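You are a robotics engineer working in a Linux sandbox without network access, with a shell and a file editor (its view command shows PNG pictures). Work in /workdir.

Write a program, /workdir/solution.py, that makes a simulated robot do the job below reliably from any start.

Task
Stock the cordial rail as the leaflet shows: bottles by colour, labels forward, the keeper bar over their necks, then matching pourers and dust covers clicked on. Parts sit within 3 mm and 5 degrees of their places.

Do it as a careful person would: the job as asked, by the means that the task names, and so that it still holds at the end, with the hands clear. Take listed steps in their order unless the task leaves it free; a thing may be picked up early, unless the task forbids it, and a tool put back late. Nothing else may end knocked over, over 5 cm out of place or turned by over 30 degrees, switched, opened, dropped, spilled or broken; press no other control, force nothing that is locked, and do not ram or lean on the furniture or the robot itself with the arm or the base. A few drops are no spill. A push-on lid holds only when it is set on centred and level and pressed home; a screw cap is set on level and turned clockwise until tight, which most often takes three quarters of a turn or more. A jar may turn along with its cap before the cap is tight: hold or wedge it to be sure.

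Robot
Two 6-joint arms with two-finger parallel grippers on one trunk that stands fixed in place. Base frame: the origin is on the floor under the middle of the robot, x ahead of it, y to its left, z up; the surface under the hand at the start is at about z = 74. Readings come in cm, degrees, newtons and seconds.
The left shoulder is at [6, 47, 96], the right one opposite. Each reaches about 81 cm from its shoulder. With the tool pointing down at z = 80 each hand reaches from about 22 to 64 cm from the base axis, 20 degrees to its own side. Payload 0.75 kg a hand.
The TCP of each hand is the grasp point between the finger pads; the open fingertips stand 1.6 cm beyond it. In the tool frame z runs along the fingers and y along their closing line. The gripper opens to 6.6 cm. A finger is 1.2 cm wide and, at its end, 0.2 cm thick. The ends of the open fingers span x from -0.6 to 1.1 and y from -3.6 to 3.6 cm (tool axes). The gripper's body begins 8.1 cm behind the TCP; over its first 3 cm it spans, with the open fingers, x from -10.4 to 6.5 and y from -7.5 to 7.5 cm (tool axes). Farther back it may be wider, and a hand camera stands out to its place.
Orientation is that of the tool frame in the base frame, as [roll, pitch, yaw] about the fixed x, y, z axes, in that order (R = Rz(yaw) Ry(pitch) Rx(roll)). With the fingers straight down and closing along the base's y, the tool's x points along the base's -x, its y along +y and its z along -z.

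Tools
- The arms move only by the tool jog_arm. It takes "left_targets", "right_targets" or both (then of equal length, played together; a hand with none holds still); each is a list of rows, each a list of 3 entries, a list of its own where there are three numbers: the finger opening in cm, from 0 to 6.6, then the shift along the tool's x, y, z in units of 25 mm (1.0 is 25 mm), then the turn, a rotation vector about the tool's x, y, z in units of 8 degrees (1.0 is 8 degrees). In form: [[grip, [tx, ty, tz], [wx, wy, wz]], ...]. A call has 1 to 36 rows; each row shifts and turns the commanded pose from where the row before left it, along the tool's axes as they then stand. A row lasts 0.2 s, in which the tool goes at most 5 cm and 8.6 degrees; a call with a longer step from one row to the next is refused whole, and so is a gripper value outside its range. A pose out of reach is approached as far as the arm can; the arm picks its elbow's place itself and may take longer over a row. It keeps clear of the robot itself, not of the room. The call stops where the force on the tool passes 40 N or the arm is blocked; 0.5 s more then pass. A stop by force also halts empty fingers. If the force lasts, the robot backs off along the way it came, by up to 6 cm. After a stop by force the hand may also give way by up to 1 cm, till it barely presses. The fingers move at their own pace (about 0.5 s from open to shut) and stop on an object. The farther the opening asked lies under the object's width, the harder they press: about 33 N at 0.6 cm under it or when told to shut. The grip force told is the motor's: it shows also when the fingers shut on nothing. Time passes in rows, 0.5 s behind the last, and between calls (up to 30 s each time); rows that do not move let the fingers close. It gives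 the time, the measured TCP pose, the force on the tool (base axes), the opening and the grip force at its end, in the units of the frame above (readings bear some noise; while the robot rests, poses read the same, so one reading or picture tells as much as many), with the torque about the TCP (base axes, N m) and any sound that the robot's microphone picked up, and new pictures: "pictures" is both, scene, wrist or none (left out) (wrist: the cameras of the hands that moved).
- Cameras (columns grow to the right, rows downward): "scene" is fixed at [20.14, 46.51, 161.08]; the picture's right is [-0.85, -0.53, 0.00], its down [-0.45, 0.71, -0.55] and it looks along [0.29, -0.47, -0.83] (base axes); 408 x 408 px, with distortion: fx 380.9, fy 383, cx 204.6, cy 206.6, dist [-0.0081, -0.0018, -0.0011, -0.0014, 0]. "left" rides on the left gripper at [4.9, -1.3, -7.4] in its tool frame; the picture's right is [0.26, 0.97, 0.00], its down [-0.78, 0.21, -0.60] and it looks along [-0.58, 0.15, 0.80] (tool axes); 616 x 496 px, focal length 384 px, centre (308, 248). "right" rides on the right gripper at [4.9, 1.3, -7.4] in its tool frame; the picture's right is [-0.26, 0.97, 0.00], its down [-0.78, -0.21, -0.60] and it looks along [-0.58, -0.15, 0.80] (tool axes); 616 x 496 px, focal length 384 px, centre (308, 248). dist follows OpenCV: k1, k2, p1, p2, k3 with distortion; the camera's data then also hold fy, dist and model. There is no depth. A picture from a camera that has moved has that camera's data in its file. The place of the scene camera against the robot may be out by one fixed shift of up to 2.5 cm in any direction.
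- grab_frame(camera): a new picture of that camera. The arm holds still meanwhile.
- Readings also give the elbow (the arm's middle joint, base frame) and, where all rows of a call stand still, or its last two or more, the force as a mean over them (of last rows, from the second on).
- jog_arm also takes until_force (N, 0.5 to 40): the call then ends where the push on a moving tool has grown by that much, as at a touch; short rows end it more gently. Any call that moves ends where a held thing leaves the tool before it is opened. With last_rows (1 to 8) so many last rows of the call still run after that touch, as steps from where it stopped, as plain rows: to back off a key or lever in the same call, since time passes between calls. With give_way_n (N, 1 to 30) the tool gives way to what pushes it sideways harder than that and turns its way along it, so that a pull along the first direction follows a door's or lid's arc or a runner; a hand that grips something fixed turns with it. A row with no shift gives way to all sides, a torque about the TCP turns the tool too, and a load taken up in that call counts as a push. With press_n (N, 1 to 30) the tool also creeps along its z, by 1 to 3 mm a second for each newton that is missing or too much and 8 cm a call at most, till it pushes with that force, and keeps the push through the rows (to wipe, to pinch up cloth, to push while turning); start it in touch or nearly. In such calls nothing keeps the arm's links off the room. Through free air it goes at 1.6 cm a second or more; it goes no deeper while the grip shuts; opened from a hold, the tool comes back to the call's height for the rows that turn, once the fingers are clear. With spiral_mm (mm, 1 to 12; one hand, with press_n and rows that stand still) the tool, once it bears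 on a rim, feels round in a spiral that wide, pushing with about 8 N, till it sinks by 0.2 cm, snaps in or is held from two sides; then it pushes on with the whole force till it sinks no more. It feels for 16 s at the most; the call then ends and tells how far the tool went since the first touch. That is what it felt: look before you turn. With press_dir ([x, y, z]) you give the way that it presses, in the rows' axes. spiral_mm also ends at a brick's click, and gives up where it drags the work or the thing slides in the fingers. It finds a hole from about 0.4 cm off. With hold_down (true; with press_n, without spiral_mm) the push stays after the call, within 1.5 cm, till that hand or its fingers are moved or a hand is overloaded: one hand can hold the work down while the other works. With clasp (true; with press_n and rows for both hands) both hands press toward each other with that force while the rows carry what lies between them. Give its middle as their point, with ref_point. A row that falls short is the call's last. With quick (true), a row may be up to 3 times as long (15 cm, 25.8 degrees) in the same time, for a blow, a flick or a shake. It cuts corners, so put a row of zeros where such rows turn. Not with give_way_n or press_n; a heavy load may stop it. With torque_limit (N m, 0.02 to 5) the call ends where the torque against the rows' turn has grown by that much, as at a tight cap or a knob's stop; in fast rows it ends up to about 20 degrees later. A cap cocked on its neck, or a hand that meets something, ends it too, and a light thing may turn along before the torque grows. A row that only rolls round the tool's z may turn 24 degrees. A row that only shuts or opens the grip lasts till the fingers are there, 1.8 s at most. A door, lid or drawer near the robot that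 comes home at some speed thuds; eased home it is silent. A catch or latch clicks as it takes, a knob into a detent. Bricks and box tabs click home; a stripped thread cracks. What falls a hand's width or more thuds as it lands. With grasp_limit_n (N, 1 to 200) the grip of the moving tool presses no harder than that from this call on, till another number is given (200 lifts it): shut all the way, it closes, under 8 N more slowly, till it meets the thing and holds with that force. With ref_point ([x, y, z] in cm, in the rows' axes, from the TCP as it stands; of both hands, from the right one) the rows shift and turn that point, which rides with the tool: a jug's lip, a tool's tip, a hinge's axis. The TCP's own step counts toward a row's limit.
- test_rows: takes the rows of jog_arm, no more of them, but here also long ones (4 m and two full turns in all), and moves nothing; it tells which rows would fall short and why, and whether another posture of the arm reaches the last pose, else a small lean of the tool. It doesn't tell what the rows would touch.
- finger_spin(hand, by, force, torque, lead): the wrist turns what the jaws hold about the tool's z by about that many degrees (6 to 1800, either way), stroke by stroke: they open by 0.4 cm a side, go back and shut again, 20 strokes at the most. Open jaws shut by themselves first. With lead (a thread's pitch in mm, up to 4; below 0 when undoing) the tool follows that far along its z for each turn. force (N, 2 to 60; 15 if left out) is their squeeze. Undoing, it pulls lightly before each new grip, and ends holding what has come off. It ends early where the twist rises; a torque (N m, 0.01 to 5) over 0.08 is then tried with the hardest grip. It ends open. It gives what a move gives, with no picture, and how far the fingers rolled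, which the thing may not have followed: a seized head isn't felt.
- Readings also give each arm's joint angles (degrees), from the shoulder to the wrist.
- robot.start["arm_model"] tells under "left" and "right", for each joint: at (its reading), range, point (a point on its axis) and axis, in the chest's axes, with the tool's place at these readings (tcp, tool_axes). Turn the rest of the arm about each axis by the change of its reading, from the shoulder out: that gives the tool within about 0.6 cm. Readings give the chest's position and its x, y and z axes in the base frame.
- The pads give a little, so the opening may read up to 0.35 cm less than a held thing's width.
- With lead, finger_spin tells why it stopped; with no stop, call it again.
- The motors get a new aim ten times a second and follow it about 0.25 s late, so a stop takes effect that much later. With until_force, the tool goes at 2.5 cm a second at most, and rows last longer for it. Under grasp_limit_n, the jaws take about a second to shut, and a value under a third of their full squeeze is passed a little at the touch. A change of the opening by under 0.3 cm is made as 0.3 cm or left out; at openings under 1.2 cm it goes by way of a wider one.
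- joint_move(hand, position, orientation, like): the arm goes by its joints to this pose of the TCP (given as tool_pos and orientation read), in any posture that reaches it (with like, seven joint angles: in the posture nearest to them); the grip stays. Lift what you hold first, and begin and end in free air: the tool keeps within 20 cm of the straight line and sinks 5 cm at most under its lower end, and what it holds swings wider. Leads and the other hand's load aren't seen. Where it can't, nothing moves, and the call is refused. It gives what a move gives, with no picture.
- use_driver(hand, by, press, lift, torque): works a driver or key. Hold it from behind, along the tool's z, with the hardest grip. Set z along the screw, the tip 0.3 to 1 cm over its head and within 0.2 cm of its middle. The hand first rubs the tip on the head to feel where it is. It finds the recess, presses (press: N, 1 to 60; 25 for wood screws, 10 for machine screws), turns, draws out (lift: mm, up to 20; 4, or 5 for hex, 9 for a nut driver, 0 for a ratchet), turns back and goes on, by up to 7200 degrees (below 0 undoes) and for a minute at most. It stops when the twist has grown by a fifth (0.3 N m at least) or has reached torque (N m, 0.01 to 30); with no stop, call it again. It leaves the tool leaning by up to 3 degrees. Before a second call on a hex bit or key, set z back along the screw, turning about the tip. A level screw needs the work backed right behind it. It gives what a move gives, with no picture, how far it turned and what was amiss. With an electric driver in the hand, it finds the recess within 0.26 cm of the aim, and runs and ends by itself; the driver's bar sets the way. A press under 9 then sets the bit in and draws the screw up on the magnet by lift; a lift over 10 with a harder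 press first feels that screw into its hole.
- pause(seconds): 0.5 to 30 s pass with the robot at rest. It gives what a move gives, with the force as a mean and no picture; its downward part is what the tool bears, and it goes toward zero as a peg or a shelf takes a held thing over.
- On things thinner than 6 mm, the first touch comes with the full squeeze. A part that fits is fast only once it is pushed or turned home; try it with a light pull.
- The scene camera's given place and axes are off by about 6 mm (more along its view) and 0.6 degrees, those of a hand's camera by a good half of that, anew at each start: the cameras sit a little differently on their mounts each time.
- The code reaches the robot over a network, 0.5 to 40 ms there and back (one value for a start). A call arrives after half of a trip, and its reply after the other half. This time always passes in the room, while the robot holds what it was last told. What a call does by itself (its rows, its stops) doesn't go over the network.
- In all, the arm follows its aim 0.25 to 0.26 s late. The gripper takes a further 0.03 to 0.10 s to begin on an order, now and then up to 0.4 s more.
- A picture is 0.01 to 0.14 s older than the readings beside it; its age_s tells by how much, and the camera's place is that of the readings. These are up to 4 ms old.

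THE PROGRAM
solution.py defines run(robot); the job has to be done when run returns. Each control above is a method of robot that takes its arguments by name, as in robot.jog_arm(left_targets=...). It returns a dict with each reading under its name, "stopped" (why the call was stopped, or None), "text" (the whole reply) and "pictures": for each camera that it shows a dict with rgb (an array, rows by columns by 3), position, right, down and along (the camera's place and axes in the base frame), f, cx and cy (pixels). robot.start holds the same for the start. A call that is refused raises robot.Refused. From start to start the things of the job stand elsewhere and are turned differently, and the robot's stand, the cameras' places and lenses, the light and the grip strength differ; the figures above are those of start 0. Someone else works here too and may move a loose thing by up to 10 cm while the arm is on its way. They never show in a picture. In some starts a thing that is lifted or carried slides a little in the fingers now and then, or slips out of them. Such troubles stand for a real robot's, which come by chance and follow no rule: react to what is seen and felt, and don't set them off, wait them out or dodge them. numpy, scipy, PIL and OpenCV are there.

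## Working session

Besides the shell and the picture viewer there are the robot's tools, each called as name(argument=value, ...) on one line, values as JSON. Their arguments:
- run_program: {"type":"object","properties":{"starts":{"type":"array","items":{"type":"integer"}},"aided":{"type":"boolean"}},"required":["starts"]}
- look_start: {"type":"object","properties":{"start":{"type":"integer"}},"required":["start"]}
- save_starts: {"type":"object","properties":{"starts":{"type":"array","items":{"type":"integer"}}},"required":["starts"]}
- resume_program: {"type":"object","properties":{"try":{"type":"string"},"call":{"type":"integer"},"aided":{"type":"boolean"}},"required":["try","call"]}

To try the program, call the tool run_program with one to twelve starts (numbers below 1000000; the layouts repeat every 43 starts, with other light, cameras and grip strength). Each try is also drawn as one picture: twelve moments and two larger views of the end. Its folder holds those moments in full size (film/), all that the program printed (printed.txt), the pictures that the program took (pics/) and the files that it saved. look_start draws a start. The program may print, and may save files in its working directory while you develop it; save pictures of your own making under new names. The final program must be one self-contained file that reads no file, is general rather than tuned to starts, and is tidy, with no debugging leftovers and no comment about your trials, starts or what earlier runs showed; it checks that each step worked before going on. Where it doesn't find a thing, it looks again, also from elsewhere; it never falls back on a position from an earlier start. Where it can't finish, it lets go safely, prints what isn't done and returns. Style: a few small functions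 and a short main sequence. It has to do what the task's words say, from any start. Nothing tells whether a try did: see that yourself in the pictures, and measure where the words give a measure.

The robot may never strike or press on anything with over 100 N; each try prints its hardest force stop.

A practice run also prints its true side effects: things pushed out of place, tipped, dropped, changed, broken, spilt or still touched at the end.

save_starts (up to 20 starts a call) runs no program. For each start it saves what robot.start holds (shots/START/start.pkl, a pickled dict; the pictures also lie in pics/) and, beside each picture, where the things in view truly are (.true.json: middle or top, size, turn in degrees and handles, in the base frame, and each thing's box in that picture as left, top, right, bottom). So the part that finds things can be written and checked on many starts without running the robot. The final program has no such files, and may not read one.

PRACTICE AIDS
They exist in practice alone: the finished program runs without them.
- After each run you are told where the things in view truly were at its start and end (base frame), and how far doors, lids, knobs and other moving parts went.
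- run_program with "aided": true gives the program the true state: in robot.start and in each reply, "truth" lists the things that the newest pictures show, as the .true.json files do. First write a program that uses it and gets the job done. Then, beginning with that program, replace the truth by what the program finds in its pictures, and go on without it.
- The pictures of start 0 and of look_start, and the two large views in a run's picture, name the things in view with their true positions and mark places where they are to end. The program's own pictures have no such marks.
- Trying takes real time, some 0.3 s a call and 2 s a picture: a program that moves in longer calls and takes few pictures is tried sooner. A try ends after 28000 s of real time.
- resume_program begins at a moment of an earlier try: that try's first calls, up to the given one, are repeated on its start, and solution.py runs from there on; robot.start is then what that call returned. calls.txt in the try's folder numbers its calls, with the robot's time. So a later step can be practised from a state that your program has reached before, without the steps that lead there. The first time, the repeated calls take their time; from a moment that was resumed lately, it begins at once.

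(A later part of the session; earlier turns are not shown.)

```bash
cd /workdir && ls && wc -l sol/*.py && cat sol/g_act.py
```

```text
__pycache__
dev
pics
runs
shots
sol
sol_bak1
sol_bak2
sol_bak3
sol_bak4
sol_bak5
sol_bak6
sol_bak7
solution.py
start0
tmp
  220 sol/a_geo.py
  210 sol/b_see.py
  388 sol/c_things.py
  323 sol/d_arm.py
  271 sol/e_bench.py
  185 sol/f_plan.py
  284 sol/g_act.py
 1881 total

# ----------------------------------------------------------------- handling

def grips(arm):
    """Whether the fingers stand as far apart as what they should hold."""
    return max(arm.hold.width - .5, .2) < arm.width < arm.hold.width + .35


def refit_load(bench, arm, views, spread, frame=None):
    """Corrects the pose of a held thing, which may have slid in the fingers; tells whether the views show it."""
    thing, pads = arm.load, arm.pose @ shift(.3, 0, .9)
    slid = [shift(z=-drop) @ pads @ turn(1, sway) @ inv(pads) @ thing.pose
            for drop in (0, .7, 1.4, 2)[:2 + 2 * thing.TALL] for sway in sorted(thing.SWAYS, key=abs)]
    return bench.refit(thing, views, spread, 16, frame, slid[1:] + thing.lookalikes(thing.pose)[1:] * (len(views) > 1))


def examine(bench, arm):
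    """Finds anew how a thing lies in the fingers, under the other hand's camera."""
    with suppress(Failed):
        watcher = bench.looker(arm.pose[:3, 3])
        views = [bench.look(watcher, q) for q in bench.stations(watcher, arm.load)]
        refit_load(bench, arm, views, [5, 5, 1, .4, .4, .4])


def check_hold(bench, arm):
    """Makes sure that the load is still held; the long bar is also looked at, as it may sway in the fingers."""
    if not grips(arm):
        raise Failed(f'the {arm.load.name} is no longer held')
    if arm.load is bench.bar and not refit_load(bench, arm, [bench.look(arm)], [1.5, 5, 1.5, .5, .15, .5], arm.pose):
        examine(bench, arm)


def rise(arm, height):
    start = arm.goal = arm.pose
    for z in [z for z in (.3, .7, 1.2, 2, LIFT) if z < height] + [height]:
        arm.slide(shift(z=z) @ start, .7 if z <= LIFT else 1.5, steer=.7)


def withdraw(arm, opening):
    """Lets go, and backs off along the fingers."""
    arm.load = None
    arm.relax()
    arm.grip(opening)
    for back in (.7, 1.5, BACK - 2.2):
        arm.slide(arm.goal @ shift(z=-back), steer=.7)


def grasp(bench, arm, thing, g):
    """Comes to a thing under the hand's camera, and shuts the fingers on it."""
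    arm.grip(g.opening)
    bench.go(arm, arm.joints_for(thing.pose @ g.pose @ shift(z=-BACK)))
    standing = thing.level and not thing.carrier
    spread = [.3, .3, .1 if thing.TALL else 1.5, .5, .5, .2] if standing else [3, 3, 4, .4, .4, .2]
    for back, tries in ((3, 2), (2.4, 5)):
        if not bench.refit(thing, [bench.look(arm)], spread, 16, shift(*thing.pose[:3, 3])):
            raise Failed(f'the {thing.name} is not where it was')
        tool = thing.pose @ g.pose
        arm.line_up(tool @ shift(z=-back), tool[:3, 2], tolerance=.08, tries=tries)
    arm.slide(tool)
    arm.hold = g
    if norm((tool - arm.pose)[:3, 3]) < .5:
        arm.grip(0)
    if not grips(arm):
        withdraw(arm, g.opening)
        raise Failed(f'the fingers missed the {thing.name}')
    thing.put(arm.pose @ shift(*(inv(arm.pose) @ tool)[:3, 3] * [1, 0, 1]) @ inv(g.pose), arm)
    arm.load = thing


def pick(bench, arm, thing, g):
    thing.tried.append(thing.pose @ g.pose)
    bench.park(bench.other(arm))
    grasp(bench, arm, thing, g)
    rise(arm, max(LIFT, arm.headroom(arm.pose, 14.5 * thing.TALL)))
    check_hold(bench, arm)


def hand_over(bench, route):
    giver, taker, thing = route.arm, bench.other(route.arm), route.arm.load
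    bench.park(taker)
    bench.go(giver, giver.joints_for(route.meeting @ inv(thing.local)))
    check_hold(bench, giver)
    grasp(bench, taker, thing, route.take)
    withdraw(giver, route.grasp.release)
    bench.park(giver)
    check_hold(bench, taker)


def put_down(bench, arm):
    """Sets the held thing on a free place of the table."""
    thing = arm.load
    bench.park(bench.other(arm))
    for tool in Planner(bench, thing).rests(arm):
        path = arm.free_way(arm.q, arm.joints_for(shift(z=2) @ tool), bench.obstacles(arm), thing.level, 1.2)
        if path is not None:
            arm.follow(path)
            arm.line_up(shift(z=1) @ tool, -UP, tries=2)
            if arm.sink(2.6):
                raise Failed(f'nothing bears the {thing.name} where it is to be set down')
            thing.put(thing.pose)
            return withdraw(arm, max(arm.hold.width + 1.2, 1.3))
    raise Failed(f'there is no place to set the {thing.name} down')


def fetch(bench, thing):
    """Gets a thing into a hand in such a way that this hand can seat it; gives that arm."""
    if thing.carrier:
        check_hold(bench, thing.carrier)
        if thing.CLICKS:
            examine(bench, thing.carrier)
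    else:
        bench.locate(thing)
    route = Planner(bench, thing).route()
    if not thing.carrier:
        pick(bench, route.arm, thing, route.grasp)
    if route.detour:
        thing.detours += 1
        put_down(bench, route.arm)
        raise Failed(f'the {thing.name} had to be set down for another grasp')
    if route.take is not None:
        hand_over(bench, route)
    thing.carrier.hold = route.grasp if route.take is None else route.take
    thing.seat = thing.carrier.hold.seat
    return thing.carrier


def above(arm, height):
    """The tool's pose with its load at a height over where it goes in."""
    thing = arm.load
    return shift(z=thing.DEPTH + height) @ thing.base.pose @ thing.seat @ inv(thing.local)


def carry(bench, arm):
    """Brings the held thing over its seat; a large one comes straight down from well above."""
    thing = arm.load
    bench.park(bench.other(arm))
    extra = arm.headroom(above(arm, thing.HOVER), thing.DESCENT)
    bench.go(arm, arm.joints_for(above(arm, thing.HOVER + extra)))
    check_hold(bench, arm)
    if thing is bench.bar and norm(thing.miss[:3]) > 6:
        raise Failed(f'the {thing.name} has swayed in the fingers')
    if not any(other.rides_on(bench.rail) for other in bench.things) and not bench.check_rail():
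        raise Failed('the rail has been moved')
    arm.line_up(above(arm, thing.HOVER + extra - .5), -UP, thing.local[:3, 3], tries=1)
    if extra and not arm.sink(extra, 1., steer=.5):
        raise Failed(f'something is in the way of the {thing.name}')


def aim(bench, arm):
    """Lines the held thing up just over its seat, under the other hand's camera."""
    thing, watcher = arm.load, bench.looker(arm.pose[:3, 3])
    stations = bench.stations(watcher, thing)
    for _ in range(3):
        views, stations = bench.watch(watcher, stations), stations[::-1]
        before = thing.pose
        if not refit_load(bench, arm, views, [3, 3, .1 if thing.TALL else 1, .4, .4, .4]):
            raise Failed(f'the {thing.name} is not seen in the hand')
        step, change = (above(arm, .4) - arm.goal)[:2, 3], untwist(inv(before) @ thing.pose)
        if norm(step) > 2 or norm(thing.miss[:3]) > 14:
            raise Failed(f'the {thing.name} has slid in the fingers')
        arm.line_up(above(arm, .4), -UP, thing.local[:3, 3])
        if norm(change[:3]) < 3.5 and norm(change[3:5]) < .4:
            break


def insert(arm):
    """Lowers the held thing into its seat, feeling round where it bears on a rim."""
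    thing, arm.clicked = arm.load, False
    arm.sink(thing.DEPTH + (.2 if thing.CLICKS else 1.2))
    lead = np.clip(arm.lead, .35, .7)
    for radius in (.15, .2, .3, .4):
        if thing.miss[5] > thing.HOME and not arm.clicked:
            radius = radius if thing.miss[5] > .6 else .15
            arm.wiggle(thing.local[:3, 3], radius, thing.SWING * radius)
            while arm.lead < lead - .12 and thing.miss[5] > -.5:
                arm.slide(shift(z=arm.lead - lead) @ arm.goal)
    if not arm.clicked and (thing.miss[5] > max(thing.HOME + .3, .8) or thing.CLICKS and norm(thing.miss[3:5]) > .6):
        raise Failed(f'the {thing.name} did not go in')


def fasten(arm):
    """Presses the held thing home and lets go of it."""
    thing = arm.load
    with suppress(Failed):
        arm.press(thing.local[:3, 3])
    if not arm.clicked:
        arm.relax()
        raise Failed(f'the {thing.name} did not click')
    thing.put(thing.base.pose @ thing.seat, thing.base)
    withdraw(arm, arm.hold.release)


def release(arm):
    arm.load.put(arm.load.pose, arm.load.base)
    withdraw(arm, arm.hold.release)


def check_seat(bench, thing):
    """Looks whether a thing that was let go sits right; if not, it counts as loose again."""
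    arm = bench.looker(thing.pose[:3, 3])
    views = bench.watch(arm, bench.stations(arm, thing))
    seen = bench.refit(thing, views, thing.PLAY, 11, others=[thing.base.pose @ thing.seat])
    if seen and isinstance(thing, Bottle):
        bench.read_label(thing, views)
    if not seen or (abs(thing.miss) > thing.TOLERANCE).any():
        thing.put(thing.pose)
        raise Failed(f'the {thing.name} does not sit right')
    thing.put(thing.base.pose @ thing.seat, thing.base)


def recover(bench):
    """After a failed step, forgets where a lost thing was and brings the hands clear."""
    for arm in sorted(bench.arms, key=lambda arm: bool(arm.load)):
        if arm.load and not grips(arm):
            arm.load.put(None)
            arm.load = None
        if arm.room(arm.q[None], bench.obstacles(arm))[0] < 1.2:
            if arm.load:
                rise(arm, arm.headroom(arm.pose, arm.load.DEPTH + arm.load.HOVER))
            else:
                withdraw(arm, arm.opening or arm.hold.width + 1.2)


# ------------------------------------------------------------------ the job

def attempt(bench, step, *args, tries=1):
    """Runs a step till it works; tells whether it did."""
    for _ in range(tries):
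        try:
            step(bench, *args)
            return True
        except (Failed, ValueError, bench.robot.Refused) as trouble:
            print(f'{step.__name__}: {trouble}')
            if step is not recover:
                attempt(bench, recover, tries=2)
    return False


def seat(bench, thing):
    if thing.carrier is not thing.base:
        arm = fetch(bench, thing)
        carry(bench, arm)
        aim(bench, arm)
        insert(arm)
        fasten(arm) if thing.CLICKS else release(arm)
    if not thing.CLICKS:
        check_seat(bench, thing)


def free_hands(bench):
    for arm in bench.arms:
        if arm.load:
            put_down(bench, arm)
    for arm in bench.arms:
        bench.park(arm)


def stock(bench, things):
    """Seats the things, coming back to those that give trouble; gives those that do not sit."""
    waiting = list(things)
    for thing in things * 3:
        if thing in waiting and attempt(bench, seat, thing, tries=3):
            waiting.remove(thing)
        elif thing in waiting and not attempt(bench, free_hands, tries=3):
            break
    return waiting


def farthest_first(bench):
    """The bottles in such an order that the left arm does not have to reach over those that it has seated."""
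    return sorted(bench.bottles, key=lambda bottle: -norm((bench.rail.pose @ bottle.seat)[:3, 3] - shoulder(-1)))


def run(robot):
    bench = Bench(robot)
    undone = bench.things[2:]
    if attempt(bench, Bench.explore, tries=6):
        for group in (farthest_first(bench), [bench.bar], bench.pourers, bench.covers):
            waiting = stock(bench, group)
            undone = [thing for thing in undone if thing not in group or thing in waiting]
            if waiting:
                break
    attempt(bench, free_hands, tries=3)
    print('Not in place: ' + ', '.join(thing.name for thing in undone) if undone else 'The rail is stocked.')
```

```bash
cd /workdir && cat sol/c_things.py
```

```text
# ------------------------------------------------------------------- things

SOCKETS = dict(green=-9.3, red=-3.1, yellow=3.1, blue=9.3)
HUES = dict(green=[-.5, .7, -.2], red=[.7, -.7, 0], yellow=[0, .6, -.6], blue=[-.6, 0, .6])
CREAM = dict(green=[.4, 0, .6], red=[0, .5, .5], yellow=[0, 0, 1], blue=[.5, .5, 0])
POSTS = 13.7


def grasp_table(pose, width, cost, fitting):
    """Grasps: the tool's pose in a thing's frame, the width between the pads, a cost, and one more for fitting it so.

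    Planning fills in the openings before and after the grasp, and the thing's pose in its seat, in its base's frame.
    """
    return np.rec.fromarrays([pose, width, cost, fitting, 0 * cost, 0 * cost, 0 * pose], dtype=[
        ('pose', float, (4, 4)), ('width', float), ('cost', float), ('fitting', float),
        ('opening', float), ('release', float), ('seat', float, (4, 4))])


class Thing:
    """Something made of convex pieces. Its pose, None till it is found, follows its carrier: a hand or its base.

    It belongs at the pose seat in the frame of base. It comes down by up to DESCENT, is aimed, goes down by HOVER and
    then into its seat by DEPTH, and is in once less than HOME is left. There it may be turned and shifted by about
    PLAY, and sits right if it is within TOLERANCE. On the table it is steady at the tilts in STEADY. In the fingers it
    may sway by the angles in SWAYS. SLANT is how far from above a camera may look at it in its seat.
    """
    level, spread, reach = True, [.2, .2, 3, .5, .5, .05], 22
    SLANT, SWING, DESCENT, HOVER, STEADY, TALL, CLICKS = 68, 0, 0, 1.5, [0], False, False

    def __init__(self, name, pieces, base=None, seat=None):
        self.name, self.local, self.carrier = name, None, None
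        self.tried, self.detours, self.missing = [], 0, False
        self.last = self.usual = np.array([46, 38 if self.TALL else -22, TABLE])
        self.base, self.seat = base, seat
        self.shape, self.points = [hull(piece) for piece in pieces], np.vstack(pieces)
        self.size = np.ptp(self.points, axis=0).max()
        self.outline = self.points[np.linspace(0, len(self.points) - 1, 20).astype(int)]

    @property
    def pose(self):
        return self.carrier.pose @ self.local if self.carrier else self.local

    def put(self, pose, carrier=None):
        self.last = self.last if self.pose is None else self.pose[:3, 3]
        self.local, self.carrier = inv(carrier.pose) @ pose if carrier else pose, carrier

    @property
    def miss(self):
        """How far it is turned and shifted from its seat."""
        return untwist(inv(self.base.pose @ self.seat) @ self.pose)

    def rides_on(self, thing):
        return self.carrier is thing or isinstance(self.carrier, Thing) and self.carrier.rides_on(thing)

    def solids(self, frame=np.eye(4)):
        pose = self.pose
        return [] if pose is None else [solid.at(frame @ pose) for solid in self.shape]

    def is_seen(self, fit):
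        return fit.count * fit.share > 13 and fit.share > .48 if self.base else fit.count > 50 and fit.share > .72

    def lookalikes(self, pose):
        """Poses that are easily taken for each other."""
        return [pose]


def slab_edges(eye, x, y, low, high, weights):
    """The silhouette of a block with half sizes x and y, seen from above."""
    rows = []
    for s in (-1, 1):
        a, b = (low if s * eye[1] > y else high), (low if s * eye[0] > x else high)
        rows += [line([-x, s * y, a], [x, s * y, a], [0, s, 0], weights, int(4 * x)),
                 line([s * x, -y, b], [s * x, y, b], [s, 0, 0], weights, int(4 * y))]
    return rows


class Rail(Thing):
    """Its front, with the coloured tags, is on its -y side."""
    TALL, REGION = True, grid(range(32, 70, 4), range(-14, 32, 4), [77])

    def __init__(self):
        posts = [rings([(.65, z) for z in np.arange(3, 13, 1.4)] + [(.4, 14.25)], x, n=6) for x in (-POSTS, POSTS)]
        super().__init__('rail', [grid([-14.9, 14.9], [-3.6, 3.6], [0, 3])] + posts)
        self.outline = grid(np.linspace(-15, 15, 9), [-3.4, 3.4], [3])

    def edges(self, eye):
        rows = []
        for x in SOCKETS.values():
            for z, other in ((3, .9), (.9, 3)):
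                rim = circle([x, 0, z], 2.5, 1, -DARK, 40)
                behind = rim[:, :3] + (eye - rim[:, :3]) * (other - z) / (eye[2] - z)
                rows.append(rim[norm(behind[:, :2] - [x, 0], axis=1) < 2.25])
        E = np.vstack(slab_edges(eye, 14.8, 3.4, 3, 3, DARK))
        return np.vstack(rows + [E[((eye - E[:, :3]) * E[:, 6:9]).sum(1) < -1]])

    def fittings(self, eye):
        """The outlines of its posts and, if they face the eye, of its tags."""
        rows = [moved(shift(x), turned([(.6, 3), (.6, 12.8)], eye - [x, 0, 0], ANY, 1, .6)) for x in (-POSTS, POSTS)]
        for colour, x in SOCKETS.items() if -eye[1] - 3.4 > .25 * norm(eye) else []:
            y, hue = -3.42, HUES[colour]
            rows += [line([x + 2.75 * s, y, 1.3], [x + 2.75 * s, y, 2.6], [s, 0, 0], hue, 5) for s in (-1, 1)]
            rows += [line([x - 2.5, y, z], [x + 2.5, y, z], [0, 0, z - 2], hue, 6) for z in (1.12, 2.78)]
        return np.vstack(rows)

    def guesses(self, views, board):
        def template(x, y):
            block = (abs(x) < 14.8) & (abs(y) < 3.4)
            sockets = np.hypot(abs(abs(x) - 6.2) - 3.1, y) < 2.5
            return 2. * (block & ~sockets) - (~block & (abs(x) < 17) & (abs(y) < 6))
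        greys = [view.ground(view.image.max(2), 3) for view in views]
        dark = np.nansum([np.clip((.6 - grey / np.nanpercentile(grey, 70)) * 5, -1, 1) for grey in greys], 0)
        M = best_place(dark, template, range(0, 180, 3))
        return [M if self.pose is None or M[:3, 0] @ self.pose[:3, 0] > 0 else M @ turn(2, 180)]

    def front_votes(self, view):
        """Positive where the view shows the tags on the front or none on the back, negative the other way round."""
        votes = 0
        for sense, M in ((1, self.pose), (-1, self.pose @ turn(2, 180))):
            eye = (inv(M) @ view.camera)[:3, 3]
            for colour, x in SOCKETS.items():
                tag = apply(M, grid(x + np.linspace(-2, 2, 9), [-3.45], [1.2, 1.7, 2.2]))
                if -eye[1] - 3.4 > .25 * norm(eye) and view.sees(tag).all():
                    votes += sense * (2 if view.has(colour, tag).mean() > .2 else -1)
        return votes


class Board(Thing):
    """The board for the pourers (in a strip), the covers (on pegs) and the bar (on its +y side)."""
    HOLDERS, BAR, REGION = (-9, -3, 3, 9), shift(0, 6.5, 2), grid(range(28, 70, 4), range(-32, 0, 4), [75])

    def __init__(self):
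        pegs = [rings([(.3, .8), (.3, 1.4), (.3, 2)], x, -6.2, n=6) for x in self.HOLDERS]
        rests = [grid([x - .5, x + .5], [4.1, 8.9], [.8, 2.3]) for x in (-6.2, 6.2)]
        plate, strip = grid([-15, 15], [-9, 9], [0, .8]), grid([-12, 12], [-1.6, 1.6], [.8, 2.8])
        super().__init__('board', [plate, strip] + pegs + rests)
        self.outline = grid(np.linspace(-18, 18, 7), [-10, -3, 3, 9], [1])

    def edges(self, eye):
        """The plate's outline; till it is known which way round it lies, with that of the bar."""
        E = np.vstack(slab_edges(eye, 15, 9, 0, .8, WARM))
        bar = Bar.edges(eye - self.BAR[:3, 3]) + np.r_[self.BAR[:3, 3], np.zeros(6), -WARM]
        return np.vstack([E[E[:, 1] < 4], bar[:len(bar) * (self.pose is None)]])

    def guesses(self, views, board):
        def template(x, y):
            plate = (abs(x) < 15) & (abs(y) < 9)
            return 2. * (plate & (y < 4.6)) - (~plate & (abs(x) < 18) & (abs(y) < 12))
        wood = np.nansum([2 * view.ground(view.shades['wood'], .8) - 1 for view in views], 0)
        middles = (0, 180) if self.pose is None else [untwist(self.pose)[2]]
        poses = [best_place(wood, template, middle + np.arange(-90, 90, 4)) for middle in middles]
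        return [M @ shift(y=y) for M in poses for y in (-1.4, -.7, 0, .7, 1.4)]

    def height_at(self, x, y):
        """The height of what a loose part lies on at these places."""
        if self.pose is None:
            return TABLE + 0 * x
        P = apply(inv(self.pose), np.c_[x, y, 0 * x])
        return TABLE + .8 * ((abs(P[:, 0]) < 15) & (abs(P[:, 1]) < 9))


class Bar(Thing):
    DESCENT, DEPTH, HOME, WEIGHT, SLANT, SWING, SWAYS = 6, 2.1, -.15, 1., 45, 4, np.linspace(-48, 48, 25)
    PLAY, TOLERANCE = [1.5, 1.5, 1, .3, .3, .4], [4, .9, 2, .35, .35, .25]
    HOLES = [(x, 1.25) for x in SOCKETS.values()] + [(-POSTS, .48), (POSTS, .48)]

    def __init__(self, rail):
        strip = grid(np.linspace(-14.7, 14.7, 21), [-1.9, 0, 1.9], [0, .5])
        super().__init__('keeper bar', [strip], rail, shift(z=12.8))

    @staticmethod
    def edges(eye):
        z = .5 * (eye[2] > 0)
        E = np.vstack([circle([x, 0, z], r, -1, ANY, int(28 * r)) for x, r in Bar.HOLES])
        return np.vstack([E[((eye - E[:, :3]) * E[:, 6:9]).sum(1) < 0]] + slab_edges(eye, 14.7, 1.9, .5 - z, z, ANY))

    def guesses(self, views, board):
        """Its places on the board and on the rail, and those where the views have edges just on its outline."""
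        def template(x, y):
            inside = np.min([14.7 - abs(x), 1.9 - abs(y)] + [np.hypot(x - at, y) - r for at, r in self.HOLES], 0)
            rim, beside = abs(inside) < .3, abs(abs(inside) - .75) < .25
            return rim / rim.sum() - beside / beside.sum()
        poses = [board.pose @ board.BAR, *shift(z=np.arange(3)) @ self.base.pose @ self.seat]
        for z in (0, 1, 2, 3):
            evidence = np.nansum([view.ground(view.edginess(), z + .4) for view in views], 0)
            place = shift(z=z) @ best_place(evidence, template, range(0, 180, 2))
            fit = Fit(views, self.edges, place, [.5, 3, 3, .5, .5, .5])
            poses += [fit.pose] * bool(fit.count > 120 and fit.share > .55)
        return poses

    def twins(self, n):
        return turn(2, 180 * rng.integers(2, size=n))

    def grasps(self, n):
        """Across its edges from above, or by its faces from the side."""
        x, lean, depth = rng.uniform(-8, 8, n), rng.uniform(-70, 70, n), rng.uniform(0, 1.6, n).clip(.6)
        flat = rng.random(n) < .4
        edges = shift(x, 0, .25) @ turn(1, 180 - lean) @ self.twins(n) @ shift(-.3, 0, -depth)
        x = np.where(flat, 6.2 * rng.integers(-1, 2, n), x)
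        faces = self.twins(n) @ shift(x, -.7, .25) @ turn(2, lean * .8) @ turn(0, -90) @ self.twins(n) @ shift(-.3)
        cost = (x / 6) ** 2 + (lean / 50) ** 2 + np.where(flat, 1.5, 5 * (depth - .6))
        return grasp_table(np.where(flat[:, None, None], faces, edges), np.where(flat, .5, 3.8), cost, cost)


class Turned(Thing):
    """A coloured thing that is round about its z axis, which starts at its foot.

    RESTS lists the ways it may rest: its tilt and the height of its coloured middle.
    HOLDER is the y and z of its foot in the board's holders.
    """
    spread, reach = [8, 8, .1, .5, .5, .5], 7

    def __init__(self, name, colour, profiles, painted, base, seat):
        super().__init__(f'{colour} {name}', [rings(profile) for profile in profiles], base, seat)
        self.colour, self.painted = colour, np.array(painted, float)

    def twins(self, n):
        """Random turns that leave it looking the same."""
        return turn(2, rng.uniform(0, 360, n))

    @staticmethod
    def across(height, lean, depth):
        """Tool poses all round it that close across its axis; at lean 0 the fingers come from its top."""
        n = len(height)
        return (shift(z=height) @ turn(2, rng.uniform(0, 360, n)) @ turn(1, 180 - lean) @
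                turn(2, 180 * rng.integers(2, size=n)) @ shift(-.3, 0, -depth))

    def paint(self):
        """The shades that show on it, each with points inside of it."""
        return [(self.colour, self.painted)]

    def has_colour(self, fit, views, blockers):
        """Whether it shows its colour; the better its outline fits, the less of that is asked."""
        points = apply(fit.pose, self.painted)
        shown = np.concatenate([view.has(self.colour, points[view.sees(points, blockers)]) for view in views])
        return shown.sum() > max(np.interp(fit.share, [.65, .85], [.45, .25]) * len(shown), 3)

    def guesses(self, views, board):
        """Of many ways to rest where the pictures have its colour, some that fill that colour best."""
        poses = np.concatenate([self.resting(view, board, 12000 // len(views)) for view in views])
        score = np.zeros(len(poses))
        for shade, points in self.paint():
            points = apply(poses, points)
            for view in views:
                seen = view.sees(points.reshape(-1, 3)).reshape(points.shape[:2])
                score += (seen * (view.has(shade, points) - .6 * (shade == self.colour))).sum(1)
        ends, chosen = apply(poses, self.points[[0, -1]] * UP), []
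        while len(chosen) < 10 and len(poses) and score.max() > 0:
            top = score.argmax()
            chosen.append(poses[top])
            score[norm(ends - ends[top], axis=2).max(1) < 1.3] = 0
        if self.HOLDER and board.pose is not None:
            chosen += [board.pose @ shift(x, *self.HOLDER) for x in board.HOLDERS]
        return chosen

    def resting(self, view, board, n):
        """Random poses, standing or lying, whose coloured middle shows near that colour in a view."""
        pixels = np.argwhere(view.shades[self.colour])[:, ::-1]
        n = min(n, 10 * len(pixels))
        pixels = pixels[rng.integers(max(len(pixels), 1), size=n)]
        rays = np.c_[(pixels - CENTRE) / FOCAL, np.ones(n)] @ view.camera[:3, :3].T
        tilt, height = np.array(self.RESTS)[rng.integers(len(self.RESTS), size=n)].T
        eye, z = view.camera[:3, 3], TABLE + height
        for _ in range(2):
            x, y, _ = (eye + rays * ((z - eye[2]) / rays[:, 2])[:, None]).T
            z = board.height_at(x, y) + height
        poses = shift(x, y, z) @ turn(2, rng.uniform(0, 360, n)) @ turn(1, tilt) @ shift(z=-self.painted[:, 2].mean())
        return poses[(rays[:, 2] < 0) & (x > 20) & (x < 75) & (y > -44) & (norm(poses[:, :3, 3] - eye, axis=1) < 60)]


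class Bottle(Turned):
    """Its label is on its -y side; LABEL_ENDS are the directions from its axis to the label's two upright edges."""
    DESCENT, HOVER, DEPTH, HOME, WEIGHT, TALL, SWAYS = 9.5, 3, 2.1, .4, 3., True, np.linspace(-14, 14, 5)
    PLAY, TOLERANCE = [1, 1, .1, .3, .3, .3], [3, 3, 2.4, .6, .6, .5]
    spread, reach, RESTS, HOLDER = [.3, .3, .1, .5, .5, .1], 16, [(0, 9.7)], None
    LABEL_ENDS = np.array([[-.866, -.5, 0], [.866, -.5, 0]])

    def __init__(self, colour, rail):
        body, neck = [(2.4, 0), (2.4, 3), (2.4, 6), (2.4, 9.4), (2, 10.6), (1, 11.8)], [(1, 11.8), (1, 14)]
        liquid = rings([(0.1, 9.4), (1.2, 9.4), (1.9, 9.4), (1.9, 7.5)])
        super().__init__('bottle', colour, [body, neck], liquid, rail, shift(SOCKETS[colour], 0, .9))

    def is_seen(self, fit):
        return fit.count > 30 and fit.share > (.3 if self.carrier else .44)

    @staticmethod
    def faces(points, eye):
        """Which points on its side face an eye."""
        return ((eye - points) * points)[:, :2].sum(1) > .5 * norm(points[:, :2], axis=1) * norm(eye - points, axis=1)

    def edges(self, eye):
        """The outline of cordial and label; the cordial's top from the side, the lip from above or from near."""
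        E, slope = turned([(2.33, .58), (2.33, 9.6)], eye, HUES[self.colour], pitch=.3), (eye[2] - 9.6) / norm(eye[:2])
        E[(E[:, 1] < -1.1) & (abs(E[:, 2] - 6) < 2.7)] *= np.r_[2.45 / 2.33, 2.45 / 2.33, np.ones(7), ANY]
        label = np.vstack([circle([0, 0, z], 2.45, 1, CREAM[self.colour], 36) for z in (3.37, 7.)])
        label[:, 6:9] = np.outer(label[:, 2] - 5, UP)
        lip = [turned([(1, 13.77), (.9, 14)], eye, DARK), circle([0, 0, 14], .75, -1, DARK, 30)]
        E, label = E[(E[:, 2] < 9.59) | (slope < .6)], label[self.faces(label[:, :3], eye) & (label[:, 1] < -1.3)]
        return np.vstack([E, label] + lip * bool(slope > .8 or norm(eye - 14 * UP) < 15))

    def labelled(self, eye):
        """Its outline with the label's upright edges."""
        E = np.vstack([line(2.45 * end + 3.5 * UP, 2.45 * end + 6.9 * UP, [0, 1, 0] - end[1] * end,
                            CREAM[self.colour], 20) for end in self.LABEL_ENDS])
        return np.vstack([self.edges(eye), E[self.faces(E[:, :3], eye)]])

    def face_label(self, views, blockers):
        """Turns its pose so that the label lies about where the views have it."""
        ring, angles, cream = rings([(2.45, z) for z in (3.7, 5.2, 6.7)], n=90), np.arange(0, 360, 4), 0
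        points = apply(self.pose, ring)
        for view in views:
            seen = view.sees(points, blockers) & self.faces(ring, (inv(self.pose) @ view.camera)[:3, 3])
            cream += seen * (2. * view.has('cream', points) - 1)
        label = apply(turn(2, -angles), ring)[..., 1] < 2.45 * self.LABEL_ENDS[0, 1]
        self.put(self.pose @ turn(2, angles[(label @ cream + 5 * (angles == 0)).argmax()]), self.carrier)

    def fit_label(self, views, blockers):
        """Turns its pose by the label's edges, most by views that face one; tells whether they show these well."""
        self.face_label(views, blockers)
        fits = [Fit([view], self.labelled, self.pose, [.3, .3, 8, .3, .3, .2], 7, blockers) for view in views]
        angles, weights = np.array([(untwist(inv(self.pose) @ fit.pose)[2], fit.doubt[2] ** -2) for fit in fits]).T
        eyes = np.array([(inv(self.pose) @ view.camera)[:3, 3] * [1, 1, 0] for view in views])
        weights *= np.interp((eyes @ self.LABEL_ENDS.T).max(1) / norm(eyes, axis=1), [.72, .95], [.1, 1])
        if weights.max() > 1:
            self.put(self.pose @ turn(2, np.average(angles, weights=weights ** 2)), self.carrier)
        return weights[weights > 2].sum() > 5

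    def twins(self, n):
        return shift(np.zeros(n))

    def grasps(self, n):
        lean = rng.uniform(0, 70, n)
        depth, cost = np.interp(lean, [0, 60], [.55, .3]), (lean / 45) ** 2
        return grasp_table(self.across(np.full(n, 13.05), lean, depth), np.full(n, 2.), cost, cost)


class Pourer(Turned):
    level, DEPTH, HOME, WEIGHT, CLICKS, STEADY, SWAYS = False, 1.7, .7, .1, True, [90], np.linspace(-32, 32, 5)
    PLUG = [(.52, 0), (.68, .3), (.68, 1.7)]
    COLLAR, SPOUT = [(1.36, 1.7), (1.36, 2.78), (1.25, 2.9)], [(.34, 2.9), (.23, 6.3)]
    RESTS, HOLDER = [(64, 1.47), (80, 1.45), (92, 1.37), (92, 1.37), (108, 1.45), (120, 1.6)], (0, 1.1)

    def __init__(self, bottle):
        painted = rings([(1.1, 1.95), (1.1, 2.65)], n=7)
        super().__init__('pourer', bottle.colour, [self.PLUG, self.COLLAR, self.SPOUT], painted, bottle, shift(z=12.3))

    def grasps(self, n):
        """By the collar; to lift it, also by the plug or the spout."""
        piece, lean, depth = rng.choice(3, n, p=[.25, .5, .25]), rng.uniform(0, 150, n), rng.uniform(.3, 1.15, n)
        height = np.choose(piece, [rng.uniform(.4, .9, n), rng.uniform(2.2, 2.55, n), rng.uniform(4, 5.6, n)])
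        width = np.choose(piece, [1.36, 2.72, .68 - .065 * (height - 2.9)])
        cost = np.choose(piece, [.5, 0, .7]) + (depth - .3) ** 2
        fitting = np.where(piece == 1, (lean / 70) ** 2, np.inf)
        return grasp_table(self.across(height, lean, depth), width, cost, fitting)

    def paint(self):
        return [(self.colour, self.painted), ('dark', rings([(.3, .3), (.4, .8)], n=3))]

    def edges(self, eye):
        plug, spout = turned(self.PLUG, eye, DARK, 16), turned(self.SPOUT, eye, ANY, 8, .3)
        collar = turned(self.COLLAR, eye, HUES[self.colour])
        ends = np.vstack([plug[plug[:, 2] < 1.69], spout[spout[:, 2] > 2.91]])
        return np.vstack([E[~solid.hides(E[:, :3], eye)] for E, solid in zip((collar, ends), self.shape)])


class Cover(Turned):
    level, DEPTH, HOME, WEIGHT, CLICKS, STEADY, SWAYS = False, 3.4, 1.2, 0., True, [0, 93], np.linspace(-48, 48, 5)
    PROFILE = [(.78, 0), (.62, 3.5), (.44, 4.15)]
    RESTS, HOLDER = [(0, 2.3), (93, .68), (93, .68), (93, .68), (93, .68), (80, 1.1), (105, 1.1)], (-6.2, .8)

    def __init__(self, pourer):
        painted = rings([(.45, z) for z in (.4, 1.4, 2.4, 3.4)] + [(.15, 3.9)], n=4)
        super().__init__('dust cover', pourer.colour, [self.PROFILE], painted, pourer, shift(z=2.9))

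    def edges(self, eye):
        return turned(self.PROFILE, eye, HUES[self.colour], 20)

    def lookalikes(self, pose):
        return [pose, pose @ shift(z=4.15) @ turn(1, 180)]

    def grasps(self, n):
        """Across it; to lift it, also from end to end."""
        height, lean, depth = rng.uniform(.6, 3.4, n), rng.uniform(0, 150, n), rng.uniform(.3, 1.2, n)
        lowest, ends = np.maximum(height - .6 - (1.66 - depth) * abs(np.cos(np.radians(lean))), 0), rng.random(n) < .1
        lengthwise = shift(z=2.075) @ self.twins(n) @ turn(0, rng.choice([-90, 90], n)) @ shift(-.3, 0, -depth)
        cost = np.where(ends, 4, .2 * (height - 2) ** 2) + (depth - .3) ** 2
        return grasp_table(np.where(ends[:, None, None], lengthwise, self.across(height, lean, depth)),
                           np.where(ends, 4.15, 1.56 - .09 * lowest), cost, np.where(ends, np.inf, (lean / 70) ** 2))
```

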